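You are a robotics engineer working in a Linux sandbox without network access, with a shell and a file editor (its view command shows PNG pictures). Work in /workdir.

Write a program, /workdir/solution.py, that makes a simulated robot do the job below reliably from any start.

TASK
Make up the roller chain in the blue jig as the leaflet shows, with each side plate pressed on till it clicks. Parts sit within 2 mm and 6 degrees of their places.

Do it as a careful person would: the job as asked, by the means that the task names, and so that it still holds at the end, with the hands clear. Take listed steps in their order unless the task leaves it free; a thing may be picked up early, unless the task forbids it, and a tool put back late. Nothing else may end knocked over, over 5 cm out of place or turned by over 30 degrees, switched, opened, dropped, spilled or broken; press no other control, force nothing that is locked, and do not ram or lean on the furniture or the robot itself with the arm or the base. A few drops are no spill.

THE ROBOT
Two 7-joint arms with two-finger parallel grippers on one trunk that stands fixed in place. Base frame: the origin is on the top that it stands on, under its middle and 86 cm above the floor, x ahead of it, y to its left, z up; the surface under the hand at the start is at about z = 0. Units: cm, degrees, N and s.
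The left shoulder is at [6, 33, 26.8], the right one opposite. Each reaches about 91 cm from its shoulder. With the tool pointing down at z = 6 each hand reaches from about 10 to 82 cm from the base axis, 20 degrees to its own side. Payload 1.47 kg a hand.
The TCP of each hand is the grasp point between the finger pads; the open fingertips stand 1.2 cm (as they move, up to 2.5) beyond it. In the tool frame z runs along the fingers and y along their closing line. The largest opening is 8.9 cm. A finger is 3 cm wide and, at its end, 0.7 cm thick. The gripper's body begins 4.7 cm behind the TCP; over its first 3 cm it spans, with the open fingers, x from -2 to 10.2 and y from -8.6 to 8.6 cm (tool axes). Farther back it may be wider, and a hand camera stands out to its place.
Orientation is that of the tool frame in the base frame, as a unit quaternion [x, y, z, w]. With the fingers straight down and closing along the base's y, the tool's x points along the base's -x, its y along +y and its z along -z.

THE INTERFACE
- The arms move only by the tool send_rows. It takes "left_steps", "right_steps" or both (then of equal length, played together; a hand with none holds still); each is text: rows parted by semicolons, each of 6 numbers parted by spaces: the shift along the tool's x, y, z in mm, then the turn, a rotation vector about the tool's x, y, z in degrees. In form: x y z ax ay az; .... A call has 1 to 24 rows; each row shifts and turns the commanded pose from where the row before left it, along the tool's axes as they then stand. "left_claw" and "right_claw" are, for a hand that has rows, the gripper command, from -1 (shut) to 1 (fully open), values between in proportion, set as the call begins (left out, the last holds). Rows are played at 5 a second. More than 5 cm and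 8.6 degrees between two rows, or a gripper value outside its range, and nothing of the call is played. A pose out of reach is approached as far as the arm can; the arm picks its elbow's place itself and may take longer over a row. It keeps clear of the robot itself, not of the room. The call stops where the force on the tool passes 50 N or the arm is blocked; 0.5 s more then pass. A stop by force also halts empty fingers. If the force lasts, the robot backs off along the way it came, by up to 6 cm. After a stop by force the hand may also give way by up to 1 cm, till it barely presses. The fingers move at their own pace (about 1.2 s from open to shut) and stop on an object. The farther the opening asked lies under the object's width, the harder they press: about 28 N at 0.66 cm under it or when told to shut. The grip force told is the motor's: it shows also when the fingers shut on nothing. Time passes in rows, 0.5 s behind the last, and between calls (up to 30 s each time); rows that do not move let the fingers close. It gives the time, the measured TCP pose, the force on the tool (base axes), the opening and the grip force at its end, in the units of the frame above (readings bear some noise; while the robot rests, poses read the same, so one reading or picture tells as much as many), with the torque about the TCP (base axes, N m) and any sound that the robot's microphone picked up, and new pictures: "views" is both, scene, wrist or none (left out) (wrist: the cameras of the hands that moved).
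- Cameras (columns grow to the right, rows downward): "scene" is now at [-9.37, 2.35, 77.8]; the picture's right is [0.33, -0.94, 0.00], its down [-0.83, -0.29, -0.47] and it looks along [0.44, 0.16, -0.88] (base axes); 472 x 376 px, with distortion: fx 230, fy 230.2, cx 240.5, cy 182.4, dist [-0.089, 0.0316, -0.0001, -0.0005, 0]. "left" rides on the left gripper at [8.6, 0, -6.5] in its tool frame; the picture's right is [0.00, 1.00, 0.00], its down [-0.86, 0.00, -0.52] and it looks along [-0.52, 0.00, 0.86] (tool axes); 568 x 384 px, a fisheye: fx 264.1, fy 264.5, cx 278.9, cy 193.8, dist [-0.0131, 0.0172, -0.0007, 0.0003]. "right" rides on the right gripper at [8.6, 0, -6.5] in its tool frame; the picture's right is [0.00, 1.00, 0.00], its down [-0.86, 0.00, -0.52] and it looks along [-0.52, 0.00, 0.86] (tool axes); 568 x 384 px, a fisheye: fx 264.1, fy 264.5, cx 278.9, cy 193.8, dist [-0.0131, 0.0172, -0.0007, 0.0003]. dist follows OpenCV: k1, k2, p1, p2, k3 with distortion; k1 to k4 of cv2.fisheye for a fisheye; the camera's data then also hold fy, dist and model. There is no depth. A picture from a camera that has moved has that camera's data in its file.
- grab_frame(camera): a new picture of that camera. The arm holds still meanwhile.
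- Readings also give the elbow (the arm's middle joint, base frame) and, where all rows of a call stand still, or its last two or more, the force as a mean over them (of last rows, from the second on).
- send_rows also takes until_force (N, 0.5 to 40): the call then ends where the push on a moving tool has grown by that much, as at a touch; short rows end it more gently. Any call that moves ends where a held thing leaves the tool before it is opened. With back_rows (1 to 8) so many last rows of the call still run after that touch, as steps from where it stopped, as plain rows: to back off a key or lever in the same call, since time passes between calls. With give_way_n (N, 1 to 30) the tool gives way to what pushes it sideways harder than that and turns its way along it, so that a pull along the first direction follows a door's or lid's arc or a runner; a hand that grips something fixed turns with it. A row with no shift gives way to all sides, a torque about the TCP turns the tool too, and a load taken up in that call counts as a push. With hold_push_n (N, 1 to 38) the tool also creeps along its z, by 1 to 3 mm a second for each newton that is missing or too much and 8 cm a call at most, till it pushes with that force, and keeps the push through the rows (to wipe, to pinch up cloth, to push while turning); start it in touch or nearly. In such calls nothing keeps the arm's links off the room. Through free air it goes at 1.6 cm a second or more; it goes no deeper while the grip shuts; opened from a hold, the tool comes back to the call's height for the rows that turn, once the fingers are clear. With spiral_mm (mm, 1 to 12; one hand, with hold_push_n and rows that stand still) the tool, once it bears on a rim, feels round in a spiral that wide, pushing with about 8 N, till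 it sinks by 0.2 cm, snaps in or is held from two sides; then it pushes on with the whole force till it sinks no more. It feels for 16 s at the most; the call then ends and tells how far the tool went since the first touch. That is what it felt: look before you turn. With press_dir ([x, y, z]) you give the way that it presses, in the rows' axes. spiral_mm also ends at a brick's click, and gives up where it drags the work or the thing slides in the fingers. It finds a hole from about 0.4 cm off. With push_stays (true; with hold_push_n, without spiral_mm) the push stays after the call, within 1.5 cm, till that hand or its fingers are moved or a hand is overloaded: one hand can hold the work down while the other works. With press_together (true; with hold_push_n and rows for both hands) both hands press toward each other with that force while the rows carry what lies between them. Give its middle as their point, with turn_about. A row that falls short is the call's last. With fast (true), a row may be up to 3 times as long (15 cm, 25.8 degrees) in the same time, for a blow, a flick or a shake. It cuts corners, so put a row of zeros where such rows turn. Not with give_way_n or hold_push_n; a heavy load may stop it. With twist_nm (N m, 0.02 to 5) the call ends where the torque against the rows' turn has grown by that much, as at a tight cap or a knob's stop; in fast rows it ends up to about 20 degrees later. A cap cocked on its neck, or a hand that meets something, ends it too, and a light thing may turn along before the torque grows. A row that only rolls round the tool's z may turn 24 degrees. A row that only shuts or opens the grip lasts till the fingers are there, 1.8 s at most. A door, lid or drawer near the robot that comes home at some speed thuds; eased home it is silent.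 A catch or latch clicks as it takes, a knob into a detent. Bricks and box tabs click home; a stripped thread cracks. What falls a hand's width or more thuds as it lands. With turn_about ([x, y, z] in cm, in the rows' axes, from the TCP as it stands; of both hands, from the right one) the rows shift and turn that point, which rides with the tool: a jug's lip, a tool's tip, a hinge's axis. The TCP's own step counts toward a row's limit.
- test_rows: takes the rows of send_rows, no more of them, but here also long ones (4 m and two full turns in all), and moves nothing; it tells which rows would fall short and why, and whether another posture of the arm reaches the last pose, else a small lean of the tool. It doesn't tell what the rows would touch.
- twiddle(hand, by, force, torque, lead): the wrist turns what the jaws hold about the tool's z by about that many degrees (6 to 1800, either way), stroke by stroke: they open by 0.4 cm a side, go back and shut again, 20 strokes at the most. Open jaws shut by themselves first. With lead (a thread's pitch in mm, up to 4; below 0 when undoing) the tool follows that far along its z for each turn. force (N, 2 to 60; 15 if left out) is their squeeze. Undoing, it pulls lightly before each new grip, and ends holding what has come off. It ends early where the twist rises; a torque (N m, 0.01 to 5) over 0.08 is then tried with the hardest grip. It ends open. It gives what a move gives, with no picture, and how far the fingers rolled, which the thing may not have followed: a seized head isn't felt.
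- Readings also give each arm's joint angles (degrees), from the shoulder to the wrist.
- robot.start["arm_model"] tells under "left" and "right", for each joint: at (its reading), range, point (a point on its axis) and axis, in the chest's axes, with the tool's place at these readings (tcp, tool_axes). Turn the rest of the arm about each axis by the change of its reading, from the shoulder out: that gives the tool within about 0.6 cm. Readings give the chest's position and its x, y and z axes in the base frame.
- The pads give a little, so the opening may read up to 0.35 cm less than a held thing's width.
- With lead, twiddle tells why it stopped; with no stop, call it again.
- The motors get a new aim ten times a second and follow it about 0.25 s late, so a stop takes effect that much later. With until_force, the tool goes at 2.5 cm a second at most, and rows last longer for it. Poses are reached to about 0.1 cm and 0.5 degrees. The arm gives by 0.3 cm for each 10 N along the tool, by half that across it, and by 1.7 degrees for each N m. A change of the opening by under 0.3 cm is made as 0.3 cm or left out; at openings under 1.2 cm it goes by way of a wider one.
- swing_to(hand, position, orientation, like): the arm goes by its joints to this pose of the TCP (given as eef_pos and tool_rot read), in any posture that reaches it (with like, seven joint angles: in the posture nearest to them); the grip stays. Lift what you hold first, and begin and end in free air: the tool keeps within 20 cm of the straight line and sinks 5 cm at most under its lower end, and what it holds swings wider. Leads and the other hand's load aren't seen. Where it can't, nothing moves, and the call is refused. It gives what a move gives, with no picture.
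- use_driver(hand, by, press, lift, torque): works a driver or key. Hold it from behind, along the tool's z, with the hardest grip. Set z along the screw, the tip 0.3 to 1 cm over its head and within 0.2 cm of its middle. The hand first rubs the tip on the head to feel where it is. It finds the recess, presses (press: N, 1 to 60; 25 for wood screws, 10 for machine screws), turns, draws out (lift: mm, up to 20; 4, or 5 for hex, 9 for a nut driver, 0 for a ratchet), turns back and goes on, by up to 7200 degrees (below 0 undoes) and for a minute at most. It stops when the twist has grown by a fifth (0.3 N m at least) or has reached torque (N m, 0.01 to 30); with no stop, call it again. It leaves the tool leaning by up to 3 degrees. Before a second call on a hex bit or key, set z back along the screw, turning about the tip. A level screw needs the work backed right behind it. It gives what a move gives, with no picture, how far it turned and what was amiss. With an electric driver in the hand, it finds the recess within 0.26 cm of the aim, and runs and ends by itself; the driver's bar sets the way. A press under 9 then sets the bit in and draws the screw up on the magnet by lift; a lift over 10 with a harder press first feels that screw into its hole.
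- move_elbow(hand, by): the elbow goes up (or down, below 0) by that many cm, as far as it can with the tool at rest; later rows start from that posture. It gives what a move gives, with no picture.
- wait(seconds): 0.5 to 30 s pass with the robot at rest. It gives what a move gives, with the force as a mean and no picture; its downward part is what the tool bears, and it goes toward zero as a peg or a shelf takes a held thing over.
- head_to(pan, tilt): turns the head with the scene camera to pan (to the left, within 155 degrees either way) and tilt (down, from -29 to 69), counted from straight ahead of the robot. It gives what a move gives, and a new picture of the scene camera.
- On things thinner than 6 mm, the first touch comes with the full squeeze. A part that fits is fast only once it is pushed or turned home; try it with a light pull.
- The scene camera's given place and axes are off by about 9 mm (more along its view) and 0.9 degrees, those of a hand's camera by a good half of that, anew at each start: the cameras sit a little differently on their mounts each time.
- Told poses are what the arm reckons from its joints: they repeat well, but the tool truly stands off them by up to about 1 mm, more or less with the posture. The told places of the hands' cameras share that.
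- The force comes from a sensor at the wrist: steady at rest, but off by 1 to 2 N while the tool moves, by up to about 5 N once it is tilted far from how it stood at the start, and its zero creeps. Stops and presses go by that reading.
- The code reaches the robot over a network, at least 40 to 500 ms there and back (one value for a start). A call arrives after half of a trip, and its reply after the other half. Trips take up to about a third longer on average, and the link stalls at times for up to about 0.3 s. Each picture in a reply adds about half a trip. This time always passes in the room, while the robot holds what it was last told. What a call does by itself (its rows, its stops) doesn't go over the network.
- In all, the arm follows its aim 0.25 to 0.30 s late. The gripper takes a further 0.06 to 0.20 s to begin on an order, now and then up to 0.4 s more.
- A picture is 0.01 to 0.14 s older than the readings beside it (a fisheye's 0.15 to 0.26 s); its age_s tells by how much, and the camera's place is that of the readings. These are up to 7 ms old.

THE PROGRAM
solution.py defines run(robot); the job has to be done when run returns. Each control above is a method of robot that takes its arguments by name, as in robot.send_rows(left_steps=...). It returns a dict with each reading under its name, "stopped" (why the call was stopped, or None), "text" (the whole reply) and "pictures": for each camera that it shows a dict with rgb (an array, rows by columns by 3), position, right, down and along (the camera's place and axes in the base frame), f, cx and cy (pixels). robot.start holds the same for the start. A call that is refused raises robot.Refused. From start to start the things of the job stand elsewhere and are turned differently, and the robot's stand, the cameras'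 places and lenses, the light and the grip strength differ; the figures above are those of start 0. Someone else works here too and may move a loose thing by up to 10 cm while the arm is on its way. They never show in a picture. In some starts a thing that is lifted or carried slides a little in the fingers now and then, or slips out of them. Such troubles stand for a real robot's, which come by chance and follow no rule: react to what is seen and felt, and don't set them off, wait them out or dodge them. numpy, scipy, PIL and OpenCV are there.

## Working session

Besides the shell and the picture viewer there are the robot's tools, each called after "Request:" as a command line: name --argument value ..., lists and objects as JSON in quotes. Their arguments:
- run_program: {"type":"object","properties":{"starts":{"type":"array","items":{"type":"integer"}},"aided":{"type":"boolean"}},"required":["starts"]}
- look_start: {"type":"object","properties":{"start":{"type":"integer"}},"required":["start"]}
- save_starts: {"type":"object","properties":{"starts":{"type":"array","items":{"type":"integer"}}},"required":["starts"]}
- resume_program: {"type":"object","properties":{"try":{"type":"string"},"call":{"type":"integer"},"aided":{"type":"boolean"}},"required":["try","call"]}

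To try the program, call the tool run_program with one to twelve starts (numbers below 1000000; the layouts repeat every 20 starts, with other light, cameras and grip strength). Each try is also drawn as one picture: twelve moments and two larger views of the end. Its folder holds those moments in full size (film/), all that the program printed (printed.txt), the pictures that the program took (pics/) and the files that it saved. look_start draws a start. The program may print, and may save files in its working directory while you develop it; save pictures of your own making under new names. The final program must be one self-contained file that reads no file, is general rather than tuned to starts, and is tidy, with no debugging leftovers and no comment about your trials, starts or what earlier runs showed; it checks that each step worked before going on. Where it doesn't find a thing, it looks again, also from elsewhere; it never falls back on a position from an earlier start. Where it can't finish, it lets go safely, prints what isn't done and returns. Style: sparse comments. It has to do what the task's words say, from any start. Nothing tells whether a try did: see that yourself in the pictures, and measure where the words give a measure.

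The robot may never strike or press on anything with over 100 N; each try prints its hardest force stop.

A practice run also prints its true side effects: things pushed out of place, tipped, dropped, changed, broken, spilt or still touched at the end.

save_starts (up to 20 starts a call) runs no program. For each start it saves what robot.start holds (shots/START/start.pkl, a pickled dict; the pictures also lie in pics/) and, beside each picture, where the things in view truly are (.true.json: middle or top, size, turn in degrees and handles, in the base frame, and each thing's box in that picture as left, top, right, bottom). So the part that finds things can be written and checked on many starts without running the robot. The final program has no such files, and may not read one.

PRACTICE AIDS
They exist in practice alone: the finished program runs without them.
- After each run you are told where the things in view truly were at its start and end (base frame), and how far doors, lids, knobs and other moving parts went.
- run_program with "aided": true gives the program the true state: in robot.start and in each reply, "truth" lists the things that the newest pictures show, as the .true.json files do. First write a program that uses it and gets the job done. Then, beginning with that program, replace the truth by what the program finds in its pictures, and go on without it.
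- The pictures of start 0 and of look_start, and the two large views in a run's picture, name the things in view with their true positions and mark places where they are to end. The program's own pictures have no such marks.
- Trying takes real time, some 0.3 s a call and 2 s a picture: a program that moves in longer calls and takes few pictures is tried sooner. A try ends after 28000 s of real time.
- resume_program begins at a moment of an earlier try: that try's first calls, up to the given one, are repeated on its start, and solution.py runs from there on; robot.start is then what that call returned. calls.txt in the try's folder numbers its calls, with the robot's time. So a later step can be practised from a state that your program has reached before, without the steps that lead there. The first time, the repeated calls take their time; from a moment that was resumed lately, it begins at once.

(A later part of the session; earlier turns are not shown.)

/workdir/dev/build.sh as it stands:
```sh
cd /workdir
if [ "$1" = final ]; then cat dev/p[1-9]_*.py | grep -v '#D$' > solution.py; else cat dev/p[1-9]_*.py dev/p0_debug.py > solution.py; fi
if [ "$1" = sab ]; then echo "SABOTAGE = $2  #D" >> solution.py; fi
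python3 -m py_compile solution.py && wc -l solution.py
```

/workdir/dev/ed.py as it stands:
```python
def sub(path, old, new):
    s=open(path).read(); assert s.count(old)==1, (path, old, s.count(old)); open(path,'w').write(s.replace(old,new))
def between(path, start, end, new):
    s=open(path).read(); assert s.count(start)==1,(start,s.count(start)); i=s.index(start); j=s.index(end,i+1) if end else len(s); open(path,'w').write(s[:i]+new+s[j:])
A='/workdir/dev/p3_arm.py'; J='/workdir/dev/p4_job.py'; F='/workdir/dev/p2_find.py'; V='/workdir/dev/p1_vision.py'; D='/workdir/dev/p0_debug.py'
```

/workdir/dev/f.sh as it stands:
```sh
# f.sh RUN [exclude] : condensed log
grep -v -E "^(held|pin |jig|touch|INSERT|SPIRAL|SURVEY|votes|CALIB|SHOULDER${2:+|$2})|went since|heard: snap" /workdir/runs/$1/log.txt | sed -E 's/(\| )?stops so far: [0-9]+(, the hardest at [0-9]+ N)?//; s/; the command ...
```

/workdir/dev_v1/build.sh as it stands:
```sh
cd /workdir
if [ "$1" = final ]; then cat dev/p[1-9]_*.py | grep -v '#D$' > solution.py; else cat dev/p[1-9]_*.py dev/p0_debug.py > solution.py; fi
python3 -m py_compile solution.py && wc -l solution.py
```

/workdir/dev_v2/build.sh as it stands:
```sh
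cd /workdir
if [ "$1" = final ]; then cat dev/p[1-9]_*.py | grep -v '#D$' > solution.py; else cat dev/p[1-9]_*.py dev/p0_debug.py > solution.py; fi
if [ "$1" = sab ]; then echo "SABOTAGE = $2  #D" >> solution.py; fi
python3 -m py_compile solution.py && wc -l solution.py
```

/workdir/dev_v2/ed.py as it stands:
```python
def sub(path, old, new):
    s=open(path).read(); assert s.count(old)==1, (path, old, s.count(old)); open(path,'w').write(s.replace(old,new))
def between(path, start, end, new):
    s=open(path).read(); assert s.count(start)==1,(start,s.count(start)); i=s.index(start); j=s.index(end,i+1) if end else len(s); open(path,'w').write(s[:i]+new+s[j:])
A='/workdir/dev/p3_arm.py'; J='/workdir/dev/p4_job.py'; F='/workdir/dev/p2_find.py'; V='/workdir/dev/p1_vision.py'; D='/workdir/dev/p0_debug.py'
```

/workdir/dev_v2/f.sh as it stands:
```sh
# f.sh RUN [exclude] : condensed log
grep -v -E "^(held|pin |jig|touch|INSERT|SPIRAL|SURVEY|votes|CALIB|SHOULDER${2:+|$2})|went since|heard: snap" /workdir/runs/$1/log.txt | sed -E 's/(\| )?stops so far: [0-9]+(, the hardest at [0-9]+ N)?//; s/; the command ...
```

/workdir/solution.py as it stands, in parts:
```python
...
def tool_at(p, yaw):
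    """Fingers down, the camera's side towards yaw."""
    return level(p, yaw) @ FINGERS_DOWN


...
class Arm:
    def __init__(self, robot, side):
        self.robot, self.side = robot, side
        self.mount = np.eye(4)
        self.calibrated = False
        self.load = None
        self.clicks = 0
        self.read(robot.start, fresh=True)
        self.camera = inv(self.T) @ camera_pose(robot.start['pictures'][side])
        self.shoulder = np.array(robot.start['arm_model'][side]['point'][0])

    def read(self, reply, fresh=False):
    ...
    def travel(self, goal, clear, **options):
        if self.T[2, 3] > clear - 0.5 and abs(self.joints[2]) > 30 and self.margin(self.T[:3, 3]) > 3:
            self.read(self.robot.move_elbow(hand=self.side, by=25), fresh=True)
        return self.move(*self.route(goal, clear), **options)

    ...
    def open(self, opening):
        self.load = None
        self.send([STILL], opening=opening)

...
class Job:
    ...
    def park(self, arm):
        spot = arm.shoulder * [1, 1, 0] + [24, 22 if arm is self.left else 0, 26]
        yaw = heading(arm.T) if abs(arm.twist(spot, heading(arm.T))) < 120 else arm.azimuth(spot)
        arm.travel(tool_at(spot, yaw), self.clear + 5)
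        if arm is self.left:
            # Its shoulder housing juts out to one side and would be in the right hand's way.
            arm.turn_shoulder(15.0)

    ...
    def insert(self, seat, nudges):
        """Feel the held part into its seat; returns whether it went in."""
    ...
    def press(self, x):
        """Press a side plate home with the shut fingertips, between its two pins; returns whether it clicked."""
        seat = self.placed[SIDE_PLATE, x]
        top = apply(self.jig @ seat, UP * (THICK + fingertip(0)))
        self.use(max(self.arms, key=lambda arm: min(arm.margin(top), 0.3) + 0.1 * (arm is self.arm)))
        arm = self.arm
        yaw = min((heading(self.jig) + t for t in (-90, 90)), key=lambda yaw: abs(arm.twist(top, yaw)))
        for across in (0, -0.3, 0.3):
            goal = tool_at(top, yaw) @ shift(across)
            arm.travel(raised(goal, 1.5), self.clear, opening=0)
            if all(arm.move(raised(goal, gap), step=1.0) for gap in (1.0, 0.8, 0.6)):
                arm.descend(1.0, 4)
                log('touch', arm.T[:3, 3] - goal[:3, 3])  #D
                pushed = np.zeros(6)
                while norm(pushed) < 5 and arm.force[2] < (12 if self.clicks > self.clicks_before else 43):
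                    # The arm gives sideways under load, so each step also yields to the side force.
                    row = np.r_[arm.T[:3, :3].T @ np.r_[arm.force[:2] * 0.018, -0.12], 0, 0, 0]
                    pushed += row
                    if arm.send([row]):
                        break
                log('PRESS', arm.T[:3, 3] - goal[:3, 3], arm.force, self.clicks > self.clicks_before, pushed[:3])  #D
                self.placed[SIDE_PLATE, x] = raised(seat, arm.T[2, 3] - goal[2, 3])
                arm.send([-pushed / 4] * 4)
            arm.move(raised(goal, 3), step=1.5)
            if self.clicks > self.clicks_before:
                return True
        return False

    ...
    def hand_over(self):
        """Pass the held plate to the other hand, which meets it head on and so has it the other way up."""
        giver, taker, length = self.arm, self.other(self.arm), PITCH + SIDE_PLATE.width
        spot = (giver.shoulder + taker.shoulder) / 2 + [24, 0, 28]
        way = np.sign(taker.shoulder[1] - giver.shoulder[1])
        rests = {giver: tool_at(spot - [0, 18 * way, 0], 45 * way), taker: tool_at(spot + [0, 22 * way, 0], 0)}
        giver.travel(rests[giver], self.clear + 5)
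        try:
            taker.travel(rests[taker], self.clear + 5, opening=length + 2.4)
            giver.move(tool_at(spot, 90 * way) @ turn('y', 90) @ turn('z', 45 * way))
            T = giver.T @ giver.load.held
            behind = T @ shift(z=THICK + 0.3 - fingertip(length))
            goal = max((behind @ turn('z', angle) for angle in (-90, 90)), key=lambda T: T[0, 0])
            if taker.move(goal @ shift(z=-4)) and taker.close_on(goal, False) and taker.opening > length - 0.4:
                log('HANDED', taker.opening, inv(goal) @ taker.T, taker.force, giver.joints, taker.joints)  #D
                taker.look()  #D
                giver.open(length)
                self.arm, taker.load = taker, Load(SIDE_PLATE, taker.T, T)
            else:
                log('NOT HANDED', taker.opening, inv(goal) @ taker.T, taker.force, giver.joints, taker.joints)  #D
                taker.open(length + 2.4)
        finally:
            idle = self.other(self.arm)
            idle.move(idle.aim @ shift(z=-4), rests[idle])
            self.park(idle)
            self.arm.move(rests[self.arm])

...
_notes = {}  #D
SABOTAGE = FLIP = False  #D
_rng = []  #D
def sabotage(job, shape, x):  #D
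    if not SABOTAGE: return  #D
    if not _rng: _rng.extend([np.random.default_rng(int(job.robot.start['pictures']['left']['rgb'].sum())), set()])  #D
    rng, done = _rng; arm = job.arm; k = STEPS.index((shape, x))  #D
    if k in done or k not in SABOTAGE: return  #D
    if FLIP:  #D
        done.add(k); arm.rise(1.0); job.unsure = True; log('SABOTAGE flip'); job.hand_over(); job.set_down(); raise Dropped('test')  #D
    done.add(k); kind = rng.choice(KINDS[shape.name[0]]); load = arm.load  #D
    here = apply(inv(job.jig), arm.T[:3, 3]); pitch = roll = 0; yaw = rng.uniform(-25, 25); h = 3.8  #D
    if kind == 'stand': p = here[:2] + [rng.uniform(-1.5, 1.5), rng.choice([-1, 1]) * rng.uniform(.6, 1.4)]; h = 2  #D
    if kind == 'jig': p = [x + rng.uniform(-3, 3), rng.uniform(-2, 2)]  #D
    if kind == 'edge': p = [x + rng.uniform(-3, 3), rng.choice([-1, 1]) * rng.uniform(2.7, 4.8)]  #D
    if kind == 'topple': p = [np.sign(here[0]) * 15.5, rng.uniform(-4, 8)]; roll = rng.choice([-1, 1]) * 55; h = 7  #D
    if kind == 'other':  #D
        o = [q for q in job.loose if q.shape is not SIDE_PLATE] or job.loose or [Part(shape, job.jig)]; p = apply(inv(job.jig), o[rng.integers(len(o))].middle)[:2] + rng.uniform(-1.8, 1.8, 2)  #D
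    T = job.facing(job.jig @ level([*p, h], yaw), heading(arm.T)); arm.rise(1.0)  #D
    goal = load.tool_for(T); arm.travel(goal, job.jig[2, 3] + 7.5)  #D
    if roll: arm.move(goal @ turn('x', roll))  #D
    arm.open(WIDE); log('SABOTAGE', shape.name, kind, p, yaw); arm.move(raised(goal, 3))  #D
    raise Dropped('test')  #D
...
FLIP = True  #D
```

```bash
cd /workdir && grep -E "view (9[4-9]|10[0-1]|109|11[0-2]|14[0-4]|15[2-5]) " runs/017_start13/log.txt; grep -E "view (7[3-6]|88|89|12[3-7]) " runs/017_start8/log.txt
```

```text
  view 94 t=587.6 locate left w 3.56 q 56 -32 -2 169 -1 42 -34
  view 95 t=593.6 grab left w 2.00 q 56 -24 -2 171 -1 32 -34
  view 96 t=612.8 hand_over right w 4.52 q 16 -26 -3 166 99 80 -7
  view 97 t=643.8 survey left w 8.87 q -7 -45 -12 161 -10 63 -102
  view 98 t=647.1 survey left w 8.87 q 12 -42 14 159 10 61 -72
  view 99 t=650.4 survey left w 8.87 q 15 -11 38 135 8 54 -42
  view 100 t=655.1 confirm left w 5.99 q 11 -24 25 156 14 46 -65
  view 101 t=657.5 confirm left w 5.99 q 9 -30 18 161 12 48 -72
  view 109 t=696.2 confirm left w 5.99 q 11 -27 21 159 13 47 -68
  view 110 t=799.2 hand_over right w 4.52 q 16 -26 -4 166 98 80 -6
  view 111 t=829.7 survey left w 8.84 q -11 -44 -9 161 -7 62 -104
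  view 112 t=833.2 survey left w 8.84 q 8 -43 17 159 13 62 -74
  view 140 t=1002.8 locate right w 3.60 q 66 41 13 79 -10 59 -7
  view 141 t=1008.7 grab right w 2.00 q 67 44 13 81 -11 55 -6
  view 142 t=1031.9 hand_over left w 4.52 q 1 -27 11 166 102 86 -4
  view 143 t=1057.6 survey left w 8.87 q 0 -14 52 135 14 55 -46
  view 144 t=1061.8 survey left w 8.87 q 19 -40 7 159 5 60 -68
  view 152 t=1101.7 confirm left w 5.99 q 16 -36 -4 166 -3 49 -74
  view 153 t=1201.8 hand_over right w 4.52 q 44 -30 -30 165 93 67 -7
  view 154 t=1232.7 survey left w 8.87 q 0 -46 -19 161 -15 64 -97
  view 155 t=1236.0 survey left w 8.87 q 19 -41 7 160 5 61 -67
  view 73 t=442.0 locate left w 3.55 q 34 -46 15 176 14 49 -53
  view 74 t=448.4 grab left w 2.00 q 35 -37 16 178 16 38 -53
  view 75 t=467.0 hand_over right w 4.51 q 15 -25 -2 166 99 81 -7
  view 76 t=499.7 survey left w 8.88 q -4 -41 -25 157 -19 62 -104
  view 88 t=556.2 confirm left w 5.99 q 17 -31 6 163 4 48 -70
  view 89 t=661.8 hand_over right w 4.51 q 14 -26 -2 166 98 81 -6
  view 123 t=904.3 locate right w 3.59 q 72 54 10 57 -9 68 -8
  view 124 t=910.7 grab right w 2.00 q 71 56 10 59 -9 64 -8
  view 125 t=934.0 hand_over left w 4.51 q 12 -24 0 166 99 83 -7
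  view 126 t=959.1 survey left w 8.88 q 20 -19 28 142 11 54 -48
  view 127 t=962.2 survey left w 8.88 q 10 -45 5 162 4 63 -77
```

View /workdir/runs/017_start13/film.png

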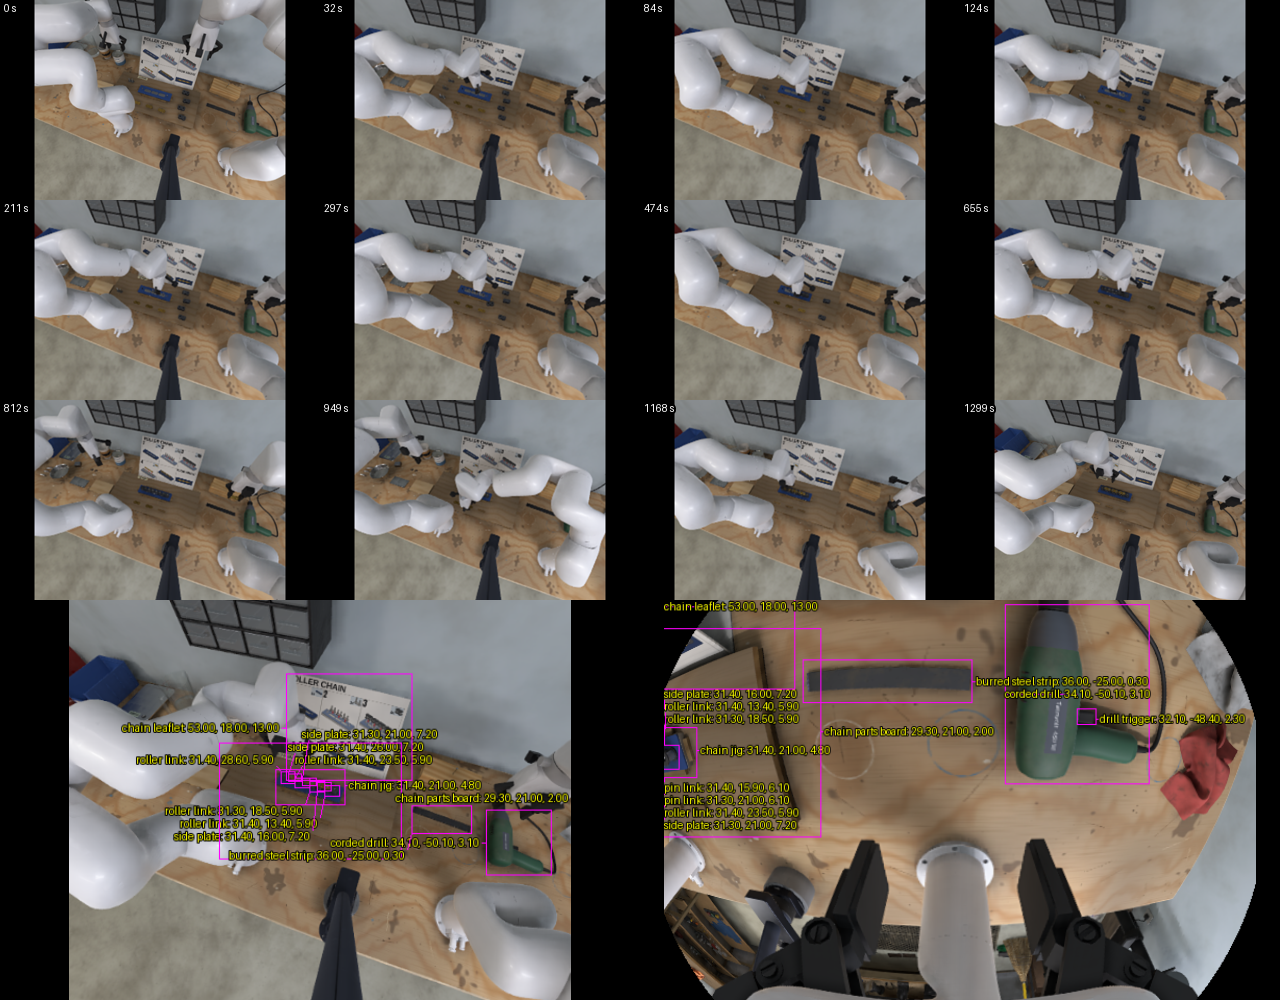

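```bash
cd /workdir && grep -A3 -B3 "GRAB FAILED" runs/017_start13/log.txt | cut -c1-330;  grep -E "view (2[3-9]|30) " runs/017_start13/log.txt; echo; grep -E "view (3[4-9]) " runs/015_start100/log.txt; echo; for r in 016_start0 017_start8 015_start108; do grep -B3 -A1 -E "part p \[(19|20)\.[0-9]+ 9\." runs/$r/log.txt | grep view; echo; done
```

```text
  view 25 t=135.8 locate left w 2.29 q -43 -65 24 181 24 64 49
part p [19.99 9.56 -1.56 -0.06 0.06 3.12] [0.83 0.86] lean 0.52
  NOTE t=136.8 move [21.72 40.98 10.26] left hand out of reach, approached as far as the arm can: row 1 (row 1: the arm would meet the robot's body; short by 0.4 cm and 0.0 degrees)
GRAB FAILED [-0.00 -0.02 3.70] 2.29
AWKWARD
  view 26 t=141.6 views_round left w 8.87 q -59 -65 34 172 32 71 92
  view 27 t=146.6 views_round left w 8.87 q -35 -57 9 173 9 63 -7
  view 23 t=126.1 confirm left w 5.99 q 8 -32 15 163 11 48 -76
  view 24 t=132.8 pick left w 2.29 q -28 -74 23 181 24 73 64
  view 25 t=135.8 locate left w 2.29 q -43 -65 24 181 24 64 49
  view 26 t=141.6 views_round left w 8.87 q -59 -65 34 172 32 71 92
  view 27 t=146.6 views_round left w 8.87 q -35 -57 9 173 9 63 -7
  view 28 t=151.6 views_round left w 8.87 q -12 -58 -16 173 -15 64 -107
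  view 29 t=196.6 survey left w 8.87 q 51 -84 -53 155 -54 98 -58
  view 30 t=201.6 survey left w 8.87 q 2 -44 23 159 17 63 -78

  view 34 t=216.3 confirm left w 5.99 q 20 -31 2 163 1 48 -68
  view 35 t=223.1 pick left w 2.29 q -27 -73 23 181 23 72 65
  view 36 t=226.1 locate left w 2.29 q -41 -64 22 181 22 63 50
  view 37 t=233.8 views_round left w 8.84 q -58 -65 34 172 32 71 93
  view 38 t=239.1 views_round left w 8.84 q -35 -57 9 173 9 63 -7
  view 39 t=244.5 views_round left w 8.84 q -11 -58 -17 173 -16 64 -106

  view 24 t=158.5 pick left w 2.26 q 24 -84 -43 179 -43 85 116
  view 25 t=161.9 locate left w 2.26 q 15 -83 -54 177 -54 84 106
  view 26 t=168.8 grab left w 0.82 q 13 -78 -64 180 -64 78 106

  view 24 t=148.2 pick left w 2.29 q -22 -63 -5 180 -5 63 70
  view 25 t=151.3 locate left w 2.29 q -30 -49 -12 177 -12 52 61
  view 26 t=157.7 grab left w 0.81 q -31 -41 -13 180 -13 40 62

  view 24 t=142.6 pick left w 2.29 q -17 -64 -11 179 -11 64 75
  view 25 t=145.4 locate left w 2.29 q -25 -50 -19 177 -18 53 67
  view 26 t=151.4 grab left w 0.79 q -26 -41 -21 179 -21 41 66
```

```bash
cd /workdir && cat > /tmp/e3.py <<'EOF'
import sys; sys.path.insert(0,'/workdir/dev')
from ed import *
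between(J,"        spot = (giver.shoulder + taker.shoulder) / 2","        giver.travel(rests[giver]","""        rests = {arm: tool_at(arm.shoulder + [24, 0, 28], 0) for arm in self.arms}
        spot = (rests[giver] + rests[taker])[:3, 3] / 2
        way = np.sign(taker.shoulder[1] - giver.shoulder[1])
""")
sub(A,"self.shoulder = np.array(robot.start['arm_model'][side]['point'][0])","self.shoulder = np.array(robot.start['arm_model'][side]['point'][0]) * [1, 1, 0]")
s=open(J).read().replace("arm.shoulder * [1, 1, 0]","arm.shoulder"); open(J,'w').write(s)
sub(J,"else 43)","else 40)")
sub(D,"    if FLIP:  #D","    if k in FLIP:  #D")
sub(D,"SABOTAGE = FLIP = False  #D","SABOTAGE = FLIP = ()  #D")
EOF
python3 /tmp/e3.py && sh dev/build.sh sab "(1,4,7,8,9)" && echo "FLIP = (7,9)  #D" >> solution.py
```

```text
1516 solution.py
```

Request:
run_program --starts '[33,35,43,46]'

```text
start 33: the program ran to its end; ended at 1613 s after 1192 calls; force stops 0; side effects: none; picture: runs/018_start33/film.png
truly, at the start (base frame, cm): pin link middle [35.8, 41.0, 4.9], turned -86.0 degrees; pin link middle [28.8, 42.2, 4.9], turned -96.0 degrees; pin link middle [21.8, 41.0, 4.9], turned -87.0 degrees; roller link middle [38.3, 1.0, 4.4], turned -93.0 degrees; roller link middle [32.3, -1.0, 4.4], turned -85.0 degrees; roller link middle [26.3, 1.0, 4.4], turned -88.0 degrees; roller link middle [20.3, -1.0, 4.4], turned -95.0 degrees; side plate middle [20.8, 29.5, 4.2], turned -90.0 degrees; side plate middle [20.8, 21.0, 4.2], turned -90.0 degrees; side plate middle [20.8, 12.5, 4.2], turned -90.0 degrees; wing nut middle [53.4, 32.0, 38.1], turned 102.0 degrees; bottom third sixteen-drawer parts cabinet drawer middle [56.3, 40.2, 38.9], slid to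 0.0 (shut 0.0, open 12.5); bottom right sixteen-drawer parts cabinet drawer middle [56.3, 30.5, 38.9], slid to 0.0 (shut 0.0, open 12.5); chain leaflet middle [53.0, 18.0, 13.0], turned -90.0 degrees; bottom left sixteen-drawer parts cabinet drawer middle [56.3, 59.6, 38.9], slid to 0.0 (shut 0.0, open 12.5); chain jig middle [31.3, 21.0, 4.8], turned -90.0 degrees
truly, at the end (base frame, cm): pin link middle [31.5, 15.8, 6.1], turned -91.0 degrees; pin link middle [31.4, 20.8, 6.1], turned -91.0 degrees; pin link middle [31.4, 25.9, 6.1], turned -90.0 degrees; roller link middle [31.4, 23.4, 5.9], turned -89.0 degrees; roller link middle [31.4, 18.3, 5.9], turned -89.0 degrees; roller link middle [31.4, 13.3, 5.9], turned -91.0 degrees; roller link middle [31.4, 28.5, 5.9], turned -89.0 degrees; side plate middle [31.4, 25.9, 7.2], turned -90.0 degrees; side plate middle [31.4, 20.8, 7.2], turned -91.0 degrees; side plate middle [31.4, 15.8, 7.2], turned 89.0 degrees; chain jig middle [31.4, 20.9, 4.8], turned -90.0 degrees; chain parts board middle [29.3, 21.0, 2.0], turned -90.0 degrees; chain leaflet middle [53.0, 18.0, 13.0], turned -90.0 degrees; corded drill middle [34.1, -50.1, 3.1], turned 180.0 degrees; burred steel strip middle [36.0, -25.0, 0.3], turned 86.0 degrees; drill trigger middle [32.1, -48.4, 2.3], slid to -0.0 (shut 0.0, open 0.8)
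truly, parts that move: bottom third sixteen-drawer parts cabinet drawer slides from 0 (shut) to 125 (open) mm: 0 at the start, 0 to 0 on the way, 0 at the end; bottom right sixteen-drawer parts cabinet drawer slides from 0 (shut) to 125 (open) mm: 0 at the start, 0 to 0 on the way, 0 at the end; bottom left sixteen-drawer parts cabinet drawer slides from 0 (shut) to 125 (open) mm: 0 at the start, 0 to 0 on the way, 0 at the end; nail slides from 0 (shut) to 36 (open) mm: 0 at the start, 0 to 0 on the way, 0 at the end; drill chuck turns from 0 (shut) to 360 (open) degrees: 0 at the start, 0 to 0 on the way, 0 at the end; bottom second sixteen-drawer parts cabinet drawer slides from 0 (shut) to 125 (open) mm: 0 at the start, 0 to 0 on the way, 0 at the end; drill trigger slides from 0 (shut) to 8 (open) mm: -0 at the start, -0 to -0 on the way, -0 at the end

start 35: the program ran to its end; ended at 853 s after 624 calls; force stops 0; side effects: none; picture: runs/018_start35/film.png
truly, at the start (base frame, cm): pin link middle [35.8, 46.0, 4.9], turned -86.0 degrees; pin link middle [28.8, 47.2, 4.9], turned -96.0 degrees; pin link middle [21.8, 46.0, 4.9], turned -87.0 degrees; roller link middle [38.3, 6.0, 4.4], turned -93.0 degrees; roller link middle [32.3, 4.0, 4.4], turned -85.0 degrees; roller link middle [26.3, 6.0, 4.4], turned -88.0 degrees; roller link middle [20.3, 4.0, 4.4], turned -95.0 degrees; side plate middle [20.8, 34.5, 4.2], turned -90.0 degrees; side plate middle [20.8, 26.0, 4.2], turned -90.0 degrees; side plate middle [20.8, 17.5, 4.2], turned -90.0 degrees; plywood sample middle [25.0, 66.0, 0.6], turned 90.0 degrees; bright steel slide plate middle [24.0, 86.0, 0.4], turned 90.0 degrees; bottom left sixteen-drawer parts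 cabinet drawer middle [56.3, 64.6, 38.9], slid to 0.0 (shut 0.0, open 12.5); wing nut middle [53.4, 37.1, 38.1], turned 102.0 degrees; chain jig middle [31.3, 26.0, 4.8], turned -90.0 degrees; bottom right sixteen-drawer parts cabinet drawer middle [56.3, 35.5, 38.9], slid to 0.0 (shut 0.0, open 12.5)
truly, at the end (base frame, cm): pin link middle [31.4, 20.9, 6.1], turned -90.0 degrees; pin link middle [31.4, 26.0, 6.2], turned -89.0 degrees; pin link middle [35.4, 42.0, 4.9], turned -90.0 degrees; roller link middle [38.3, 6.0, 4.4], turned -93.0 degrees; roller link middle [32.3, 4.0, 4.4], turned -85.0 degrees; roller link middle [26.3, 6.0, 4.4], turned -88.0 degrees; roller link middle [20.3, 4.0, 4.4], turned -95.0 degrees; side plate middle [20.8, 34.5, 4.2], turned -90.0 degrees; side plate middle [20.8, 26.0, 4.2], turned -90.0 degrees; side plate middle [20.8, 17.5, 4.2], turned -90.0 degrees; chain jig middle [31.4, 26.0, 4.8], turned -90.0 degrees; chain parts board middle [29.3, 26.0, 2.0], turned -90.0 degrees; corded drill middle [34.1, -45.1, 3.1], turned -180.0 degrees; drill trigger middle [32.1, -43.4, 2.3], slid to -0.0 (shut 0.0, open 0.8); wing nut middle [53.4, 37.1, 38.1], turned 102.0 degrees; chain leaflet middle [53.0, 23.0, 13.0], turned -90.0 degrees
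truly, parts that move: bottom left sixteen-drawer parts cabinet drawer slides from 0 (shut) to 125 (open) mm: 0 at the start, 0 to 0 on the way, 0 at the end; bottom right sixteen-drawer parts cabinet drawer slides from 0 (shut) to 125 (open) mm: 0 at the start, 0 to 0 on the way, 0 at the end; drill trigger slides from 0 (shut) to 8 (open) mm: -0 at the start, -0 to -0 on the way, -0 at the end; drill chuck turns from 0 (shut) to 360 (open) degrees: 0 at the start, 0 to 0 on the way, 0 at the end; nail slides from 0 (shut) to 36 (open) mm: 0 at the start, 0 to 0 on the way, 0 at the end
Stopped: no pin link could be brought to its place
Not done: pin link at +0.0 cm along the jig is not in place
Not done: pin link at +5.1 cm along the jig is not in place
Not done: roller link at -7.6 cm along the jig is not in place
Not done: roller link at -2.5 cm along the jig is not in place
Not done: roller link at +2.5 cm along the jig is not in place
Not done: roller link at +7.6 cm along the jig is not in place
Not done: side plate at -5.1 cm along the jig is not in place
Not done: side plate at +0.0 cm along the jig is not in place
Not done: side plate at +5.1 cm along the jig is not in place

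start 43: the program ran to its end; ended at 1823 s after 1344 calls; force stops 0; side effects: none; picture: runs/018_start43/film.png
truly, at the start (base frame, cm): pin link middle [40.8, 51.0, 4.9], turned -86.0 degrees; pin link middle [33.8, 52.2, 4.9], turned -96.0 degrees; pin link middle [26.8, 51.0, 4.9], turned -87.0 degrees; roller link middle [43.3, 11.0, 4.4], turned -93.0 degrees; roller link middle [37.3, 9.0, 4.4], turned -85.0 degrees; roller link middle [31.3, 11.0, 4.4], turned -88.0 degrees; roller link middle [25.3, 9.0, 4.4], turned -95.0 degrees; side plate middle [25.8, 39.5, 4.2], turned -90.0 degrees; side plate middle [25.8, 31.0, 4.2], turned -90.0 degrees; side plate middle [25.8, 22.5, 4.2], turned -90.0 degrees; nail middle [56.0, -15.0, 8.1], slid to 0.0 (shut 0.0, open 3.6); chain jig middle [36.3, 31.0, 4.8], turned -90.0 degrees; chain leaflet middle [58.0, 28.0, 13.0], turned -90.0 degrees; burred steel strip middle [41.0, -15.0, 0.3], turned 86.0 degrees; chain parts board middle [34.3, 31.0, 2.0], turned -90.0 degrees; plywood sample middle [30.0, 71.0, 0.6], turned 90.0 degrees
truly, at the end (base frame, cm): pin link middle [36.4, 25.9, 6.1], turned -91.0 degrees; pin link middle [36.4, 30.9, 6.1], turned -91.0 degrees; pin link middle [36.4, 36.0, 6.1], turned -91.0 degrees; roller link middle [36.4, 28.5, 5.9], turned -89.0 degrees; roller link middle [36.4, 33.5, 5.9], turned -89.0 degrees; roller link middle [36.4, 23.4, 5.9], turned -90.0 degrees; roller link middle [36.4, 38.6, 5.9], turned -89.0 degrees; side plate middle [36.4, 25.9, 7.2], turned -91.0 degrees; side plate middle [36.4, 36.0, 7.2], turned 89.0 degrees; side plate middle [36.4, 31.0, 7.2], turned 90.0 degrees; chain jig middle [36.4, 31.0, 4.8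], turned -90.0 degrees; chain parts board middle [34.3, 31.0, 2.0], turned -90.0 degrees; corded drill middle [39.1, -40.1, 3.1], turned 180.0 degrees; chain leaflet middle [58.0, 28.0, 13.0], turned -90.0 degrees; drill trigger middle [37.0, -38.4, 2.3], slid to -0.0 (shut 0.0, open 0.8); drill chuck middle [50.6, -33.5, 3.1], turned to 0.0 degrees (shut 0.0, open 360.0)
truly, parts that move: nail slides from 0 (shut) to 36 (open) mm: 0 at the start, 0 to 0 on the way, 0 at the end; drill chuck turns from 0 (shut) to 360 (open) degrees: 0 at the start, 0 to 0 on the way, 0 at the end; bottom right sixteen-drawer parts cabinet drawer slides from 0 (shut) to 125 (open) mm: 0 at the start, 0 to 0 on the way, 0 at the end; bottom third sixteen-drawer parts cabinet drawer slides from 0 (shut) to 125 (open) mm: 0 at the start, 0 to 0 on the way, 0 at the end; bottom second sixteen-drawer parts cabinet drawer slides from 0 (shut) to 125 (open) mm: 0 at the start, 0 to 0 on the way, 0 at the end; drill trigger slides from 0 (shut) to 8 (open) mm: -0 at the start, -0 to -0 on the way, -0 at the end

start 46: the program ran to its end; ended at 1796 s after 1043 calls; force stops 0; side effects: none; picture: runs/018_start46/film.png
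truly, at the start (base frame, cm): pin link middle [40.8, 41.0, 4.9], turned -86.0 degrees; pin link middle [33.8, 42.2, 4.9], turned -96.0 degrees; pin link middle [26.8, 41.0, 4.9], turned -87.0 degrees; roller link middle [43.3, 1.0, 4.4], turned -93.0 degrees; roller link middle [37.3, -1.0, 4.4], turned -85.0 degrees; roller link middle [31.3, 1.0, 4.4], turned -88.0 degrees; roller link middle [25.3, -1.0, 4.4], turned -95.0 degrees; side plate middle [25.8, 29.5, 4.2], turned -90.0 degrees; side plate middle [25.8, 21.0, 4.2], turned -90.0 degrees; side plate middle [25.8, 12.5, 4.2], turned -90.0 degrees; wing nut middle [58.4, 32.1, 38.1], turned 102.0 degrees; bottom third sixteen-drawer parts cabinet drawer middle [61.3, 40.2, 38.9], slid to 0.0 (shut 0.0, open 12.5); bottom second sixteen-drawer parts cabinet drawer middle [61.3, 49.9, 38.9], slid to 0.0 (shut 0.0, open 12.5); bottom right sixteen-drawer parts cabinet drawer middle [61.3, 30.5, 38.9], slid to 0.0 (shut 0.0, open 12.5); chain jig middle [36.3, 21.0, 4.8], turned -90.0 degrees; chain leaflet middle [58.0, 18.0, 13.0], turned -90.0 degrees
truly, at the end (base frame, cm): pin link middle [36.5, 15.8, 6.1], turned -91.0 degrees; pin link middle [36.3, 26.1, 6.1], turned 90.0 degrees; pin link middle [36.4, 21.0, 6.1], turned -90.0 degrees; roller link middle [36.4, 23.6, 5.9], turned -91.0 degrees; roller link middle [36.4, 18.5, 5.9], turned -88.0 degrees; roller link middle [36.4, 13.4, 5.9], turned -91.0 degrees; roller link middle [36.4, 28.6, 5.9], turned -90.0 degrees; side plate middle [36.4, 26.1, 7.2], turned -90.0 degrees; side plate middle [36.5, 15.8, 7.2], turned -91.0 degrees; side plate middle [36.4, 21.0, 7.2], turned -90.0 degrees; chain jig middle [36.4, 21.0, 4.8], turned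 -90.0 degrees; chain parts board middle [34.3, 21.0, 2.0], turned -90.0 degrees; chain leaflet middle [58.0, 18.0, 13.0], turned -90.0 degrees; corded drill middle [39.1, -50.1, 3.1], turned -180.0 degrees; burred steel strip middle [41.0, -25.0, 0.3], turned 86.0 degrees; drill trigger middle [37.1, -48.4, 2.3], slid to -0.0 (shut 0.0, open 0.8)
truly, parts that move: bottom third sixteen-drawer parts cabinet drawer slides from 0 (shut) to 125 (open) mm: 0 at the start, 0 to 0 on the way, 0 at the end; bottom second sixteen-drawer parts cabinet drawer slides from 0 (shut) to 125 (open) mm: 0 at the start, 0 to 0 on the way, 0 at the end; bottom right sixteen-drawer parts cabinet drawer slides from 0 (shut) to 125 (open) mm: 0 at the start, 0 to 0 on the way, -0 at the end; drill trigger slides from 0 (shut) to 8 (open) mm: -0 at the start, -0 to -0 on the way, -0 at the end; nail slides from 0 (shut) to 36 (open) mm: 0 at the start, 0 to 0 on the way, 0 at the end; drill chuck turns from 0 (shut) to 360 (open) degrees: 0 at the start, 0 to 0 on the way, 0 at the end; bottom left sixteen-drawer parts cabinet drawer slides from 0 (shut) to 125 (open) mm: 0 at the start, 0 to 0 on the way, 0 at the end
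```

```bash
cd /workdir && sh dev/f.sh 018_start35 | head -70; for s in 33 43 46; do echo "== $s $(cat runs/018_start$s/printed.txt)"; grep HANDED runs/018_start$s/log.txt | sed -E 's/\.[0-9]0//g; s/\[[^]]*\]//' ; done
```

```text
v13 part p [20.02 -4.47 -1.54 -0.00 -0.00 -175.91] [0.70 0.83] lean 0.13
v17 placed p [-0.04 -0.03 -0.01 -0.00 0.00 0.37] 0.81 share 0.97
v19 part p [21.12 2.48 -1.47 -0.00 -0.09 -6.44] [0.77 0.75] lean 0.45
v20 SABOTAGE pin link jig [0.35 -0.24] 12.18
v20 DROPPED
v23 ADOPT? 0.00
v24 placed p [-0.01 -0.04 0.05 -0.00 0.00 -0.07] 0.33 share 0.98
v24 ADOPT? 5.08
v25 placed p [-0.01 0.01 0.03 -0.00 0.00 0.33] 0.23 share 0.85
v25 strays [-5.00 0.00 1.00] [5.00 0.00 1.00]
v28 askew pin link [-0.02 0.10 1.55] tilt 8.71 up [-0.15 0.00 0.99] scores [0.54
v34 ADOPT? 0.00
v35 placed p [-0.01 -0.04 0.04 -0.00 0.00 -0.38] 0.35 share 0.97
v35 ADOPT? 5.08
v36 placed p [0.01 -0.00 0.02 0.00 0.00 0.59] 0.23 share 0.85
v36 strays [-5.00 0.00 1.00] [5.00 0.00 1.00]
v39 askew pin link [-0.02 0.09 1.56] tilt 8.74 up [-0.15 0.00 0.99] scores [0.53
v45 ADOPT? 0.00
v46 placed p [0.05 -0.03 0.02 -0.00 0.00 0.07] 0.36 share 0.97
v46 ADOPT? 5.08
v47 placed p [-0.01 0.00 0.02 -0.00 -0.00 0.05] 0.24 share 0.86
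v47 strays [-5.00 0.00 1.00] [5.00 -0.00 1.00] 
v50 askew pin link [-0.02 0.08 1.57] tilt 8.72 up [-0.15 -0.00 0.99] scores [0.52
v56 askew pin link [-37.71 -5.11 -4.99] tilt 79.39 up [-0.98 0.06 0.18] scores [0.39
v57 placed p [-0.02 0.03 0.03 0.00 0.00 0.13] 0.79 share 0.96
v59 part p [19.94 9.49 -1.44 -0.01 -0.08 2.98] [0.82 0.83] lean 0.21
v63 SLID
v63 SET DOWN [16.00 4.00 -1.50 0.02 -0.09 -0.01] pitch 0 short -0.32
v65 part p [16.09 4.03 -1.51 0.02 -0.09 -0.40] [0.79 0.75] lean 0.59
v69 SLID
v69 SET DOWN [16.00 -4.00 -1.50 0.03 -0.19 0.09] pitch 0 short -0.38
v71 part p [16.05 -4.36 -1.47 0.03 -0.19 -1.85] [0.79 0.82] lean 0.21
v75 SLID
v75 SET DOWN [16.00 4.00 -1.50 0.03 -0.18 0.06] pitch 0 short -0.34
v77 part p [16.06 4.13 -1.42 0.03 -0.18 0.24] [0.77 0.78] lean 0.81
v81 SLID
v81 SET DOWN [16.00 4.00 -1.50 0.04 -0.17 -0.01] pitch 0 short -0.28
v83 part p [15.95 4.06 -1.49 0.04 -0.17 -0.29] [0.75 0.78] lean 0.41
v87 SLID
v87 SET DOWN [16.00 4.00 -1.50 0.06 -0.21 0.05] pitch 0 short -0.28
v89 part p [16.08 3.91 -1.48 0.06 -0.21 0.06] [0.81 0.83] lean 0.65
v93 SLID
v93 SET DOWN [16.00 -4.00 -1.50 0.05 -0.14 0.10] pitch 0 short -0.31
v95 part p [16.09 -3.97 -1.42 0.05 -0.14 0.44] [0.81 0.77] lean 0.58
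v99 SLID
v99 SET DOWN [16.00 4.00 -1.50 0.06 -0.16 -0.02] pitch 0 short -0.28
v101 part p [15.92 3.92 -1.50 0.06 -0.16 -0.03] [0.77 0.72] lean 0.34
v105 SLID
v105 SET DOWN [16.00 4.00 -1.50 0.09 -0.20 0.15] pitch 0 short -0.33
v107 part p [16.09 3.93 -1.50 0.09 -0.20 -0.18] [0.83 0.83] lean 0.35
v111 SLID
v111 SET DOWN [16.00 4.00 -1.50 0.10 -0.25 0.10] pitch 0 short -0.27
v113 part p [16.08 4.02 -1.41 0.10 -0.25 0.11] [0.84 0.74] lean 0.41
v117 SLID
v117 SET DOWN [16.00 -4.00 -1.50 0.11 -0.23 0.15] pitch 0 short -0.29
v119 part p [16.00 -4.05 -1.48 0.11 -0.23 -0.19] [0.81 0.76] lean 0.24
v123 SLID
v123 SET DOWN [16.00 4.00 -1.50 0.12 -0.28 0.04] pitch 0 short -0.35
v125 part p [16.10 3.97 -1.49 0.12 -0.28 -0.06] [0.78 0.79] lean 0.57
v129 SLID
v129 SET DOWN [16.00 4.00 -1.50 0.12 -0.28 0.15] pitch 0 short -0.27
v131 part p [16.15 3.89 -1.50 0.12 -0.28 -0.37] [0.81 0.77] lean 0.74
v135 SLID
v135 SET DOWN [16.00 -4.00 -1.50 0.12 -0.25 0.16] pitch 0 short -0.36
== 33 
HANDED 4.53  [2 -0 1] [26 -22 -3 163 108 74 -99] [24 -26 -11 166 98 77 -7]
HANDED 4.53  [0 1 -0] [107 -90 -74 168 46 -6 -77] [25 -26 -12 166 97 76 -6]
HANDED 4.53  [0 0 -0] [108 -90 -75 168 44 -7 -75] [13 -25 -1 166 98 82 -6]
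HANDED 4.53  [-1 1 -0] [56 -25 -31 162 104 63 -102] [11 -24 0 165 99 82 -6]
HANDED 4.53  [2 0 1] [50 -24 -26 162 105 65 -101] [13 -26 -1 167 100 81 -6]
== 43 
HANDED 4.53  [-2 1 -0] [53 -25 -29 162 105 64 -101] [20 -25 -7 165 97 78 -6]
HANDED 4.53  [-3 1 0] [104 -72 -68 160 92 10 -111] [22 -26 -9 166 97 78 -6]
HANDED 4.53  [-1 1 -0] [37 -23 -13 163 106 70 -100] [23 -26 -11 166 96 78 -6]
== 46 
HANDED 4.52  [-0 -2 0] [72 -32 -46 162 102 54 -104] [19 -26 -6 166 98 78 -6]
HANDED 4.52  [-0 -1 1] [41 -23 -17 163 106 69 -100] [21 -26 -8 167 98 78 -6]
HANDED 4.52  [-0 -1 0] [43 -24 -19 163 106 68 -100] [23 -26 -10 165 97 77 -7]
HANDED 4.52  [-1 -2 0] [43 -23 -19 163 105 68 -100] [23 -27 -10 166 97 77 -5]
```

```bash
cd /workdir && cat dev/t10.py dev/lv.py dev/ms.py; grep -E "votes|askew" runs/018_start35/log.txt | cut -c1-260 | head -12; ls runs/018_start35/pics | wc -l
```

```text
from lv import *
import time, lv
def log(*a): print('   ',*[(np.round(to_vector(b)[:3],2) if getattr(b,'shape',())==(4,4) else np.round(b,2)) if not isinstance(b,str) else b for b in a][:9])
lv.log=log
P=lambda x:(PIN_LINK,shift(x*PITCH,0,-THICK)); R=lambda x:(ROLLER_LINK,shift(x*PITCH,0,0))
cases=[('011_start17',67,[36.31,21.02,4.77,90.08],PIN_LINK,(7.77,3.04,1),[P(-2)],'3.2 -.1 1.7'),
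('011_start17',73,[36.45,21.42,4.77,90.0],PIN_LINK,(5,0,1),[P(-2)],'3.2 -.1 1.7'),
('011_start7',91,[36.42,21.03,4.63,89.97],ROLLER_LINK,(-2.08,-1.68,1),[P(-2),P(0),P(2),R(-3)],'-3.7 -.3 4.06'),
('011_start7',94,[36.42,21.03,4.63,89.97],ROLLER_LINK,(-9,0,1),[P(-2),P(0),P(2),R(-3)],'-3.7 -.3 4.06'),
('011_start7',109,[36.27,21.03,4.69,90.01],ROLLER_LINK,(-3.98,-3.15,-.5),[P(-2),P(0),P(2),R(-3)],'-3.7 -.3 4.06'),
('011_start16',42,[36.3,21,4.8,90.08],PIN_LINK,(-10,0,1),[P(-2)],'none'),
('011_start16',79,[36.3,21,4.8,90.08],ROLLER_LINK,(-3.9,-7.9,-.5),[P(-2),P(0),P(2),R(-3)],'-4 -7.75 -.36'),
]
for run,i,j,shape,place,placed,truth in cases:
    V=views('/workdir/runs/'+run); vs=[V[k] for k in range(i,i+3)]; jig=level(j[:3],j[3]); t=time.time()
    print(run,i,truth)
    r=find_askew(vs,Board(jig),shape,apply(jig,np.array(place,float)),[(JIG,jig)]+[(s,jig@T) for s,T in placed]); print('    ->',r and round(r.score,2),'%.0fs'%(time.time()-t))
import sys,json,glob,os; sys.path.insert(0,'/workdir/dev')
from t2 import *
exec(open('/workdir/dev/p2_find.py').read())
def views(run):
    meta=[json.loads(l) for l in open(run+'/views.jsonl')]
    files=[f for f in sorted(glob.glob(run+'/pics/*.png'),key=lambda f:int(os.path.basename(f).split('_')[0])) if not os.path.basename(f).startswith('000') and 'scene' not in f]
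    class L:
        def __len__(s): return len(meta)
        def __getitem__(s,i):
            m,f=meta[i],files[len(files)-len(meta):][i]; p=json.load(open(f[:-4]+'.json')); p['rgb']=cv2.imread(f)[...,::-1].copy()
            v=View(p,np.array(m['mount']),np.array(m['tool']),m['opening']); v.by=m['by']; return v
    return L()
def sheet(run,idx,box=(170,40,390,340),cols=8,s=1):
    V=views(run); ims=[]
    for i in idx:
        v=V[i]; im=draw(v,[],box,s).copy(); cv2.putText(im,f'{i} {v.by}',(3,14),0,.5,(255,255,0)); ims.append(im)
    mont(ims,cols,'/workdir/pics/m.png')
if __name__=='__main__':
    idx=eval(sys.argv[2]); sheet(sys.argv[1],idx,*[eval(a) for a in sys.argv[3:]])
import sys; sys.path.insert(0,'/workdir/dev')
from lv import *
box=eval(sys.argv[1]); s=int(sys.argv[2]); cols=int(sys.argv[3]); ims=[]
for a in sys.argv[4:]:
    r,idx=a.split(':'); V=views(glob.glob('/workdir/runs/'+r)[0])
    for i in eval(idx+','):
        v=V[i]; im=draw(v,[],box,s).copy(); cv2.putText(im,f'{r[-7:]} {i} {v.by}',(3,14),0,.5,(255,255,0)); ims.append(im)
mont(ims,cols,'/workdir/pics/m.png')
votes 0.46 [-1.28 0.16 2.81]
askew pin link [-0.02 0.10 1.55 0.06 -0.07 -89.89] tilt 8.71 up [-0.15 0.00 0.99] scores [0.54 0.54 0.25 0.24 0.19 0.15] T [31.41 25.95 4.61 -7.37 -6.51 96.67]
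votes 0.30 [1.27 0.44 2.79]
votes 0.45 [-1.28 0.16 2.81]
askew pin link [-0.02 0.09 1.56 0.06 -0.07 -89.89] tilt 8.74 up [-0.15 0.00 0.99] scores [0.53 0.53 0.24 0.19 0.16 0.11] T [31.43 25.96 4.62 -7.45 -6.49 96.79]
votes 0.30 [0.98 1.04 1.89]
votes 0.46 [-1.28 0.15 2.81]
askew pin link [-0.02 0.08 1.57 0.06 -0.07 -89.97] tilt 8.72 up [-0.15 -0.00 0.99] scores [0.52 0.27 0.23 0.18 0.15 0.10] T [31.42 25.96 4.63 -7.38 -6.53 96.76]
votes 0.30 [0.98 1.04 1.89]
votes 0.98 [-36.54 -5.51 -4.02]
askew pin link [-37.71 -5.11 -4.99 0.06 -0.07 -89.97] tilt 79.39 up [-0.98 0.06 0.18] scores [0.39 0.34 0.31 0.29 0.28 0.25] T [37.94 -11.84 -0.56 -58.24 -62.15 65.79]
280
```

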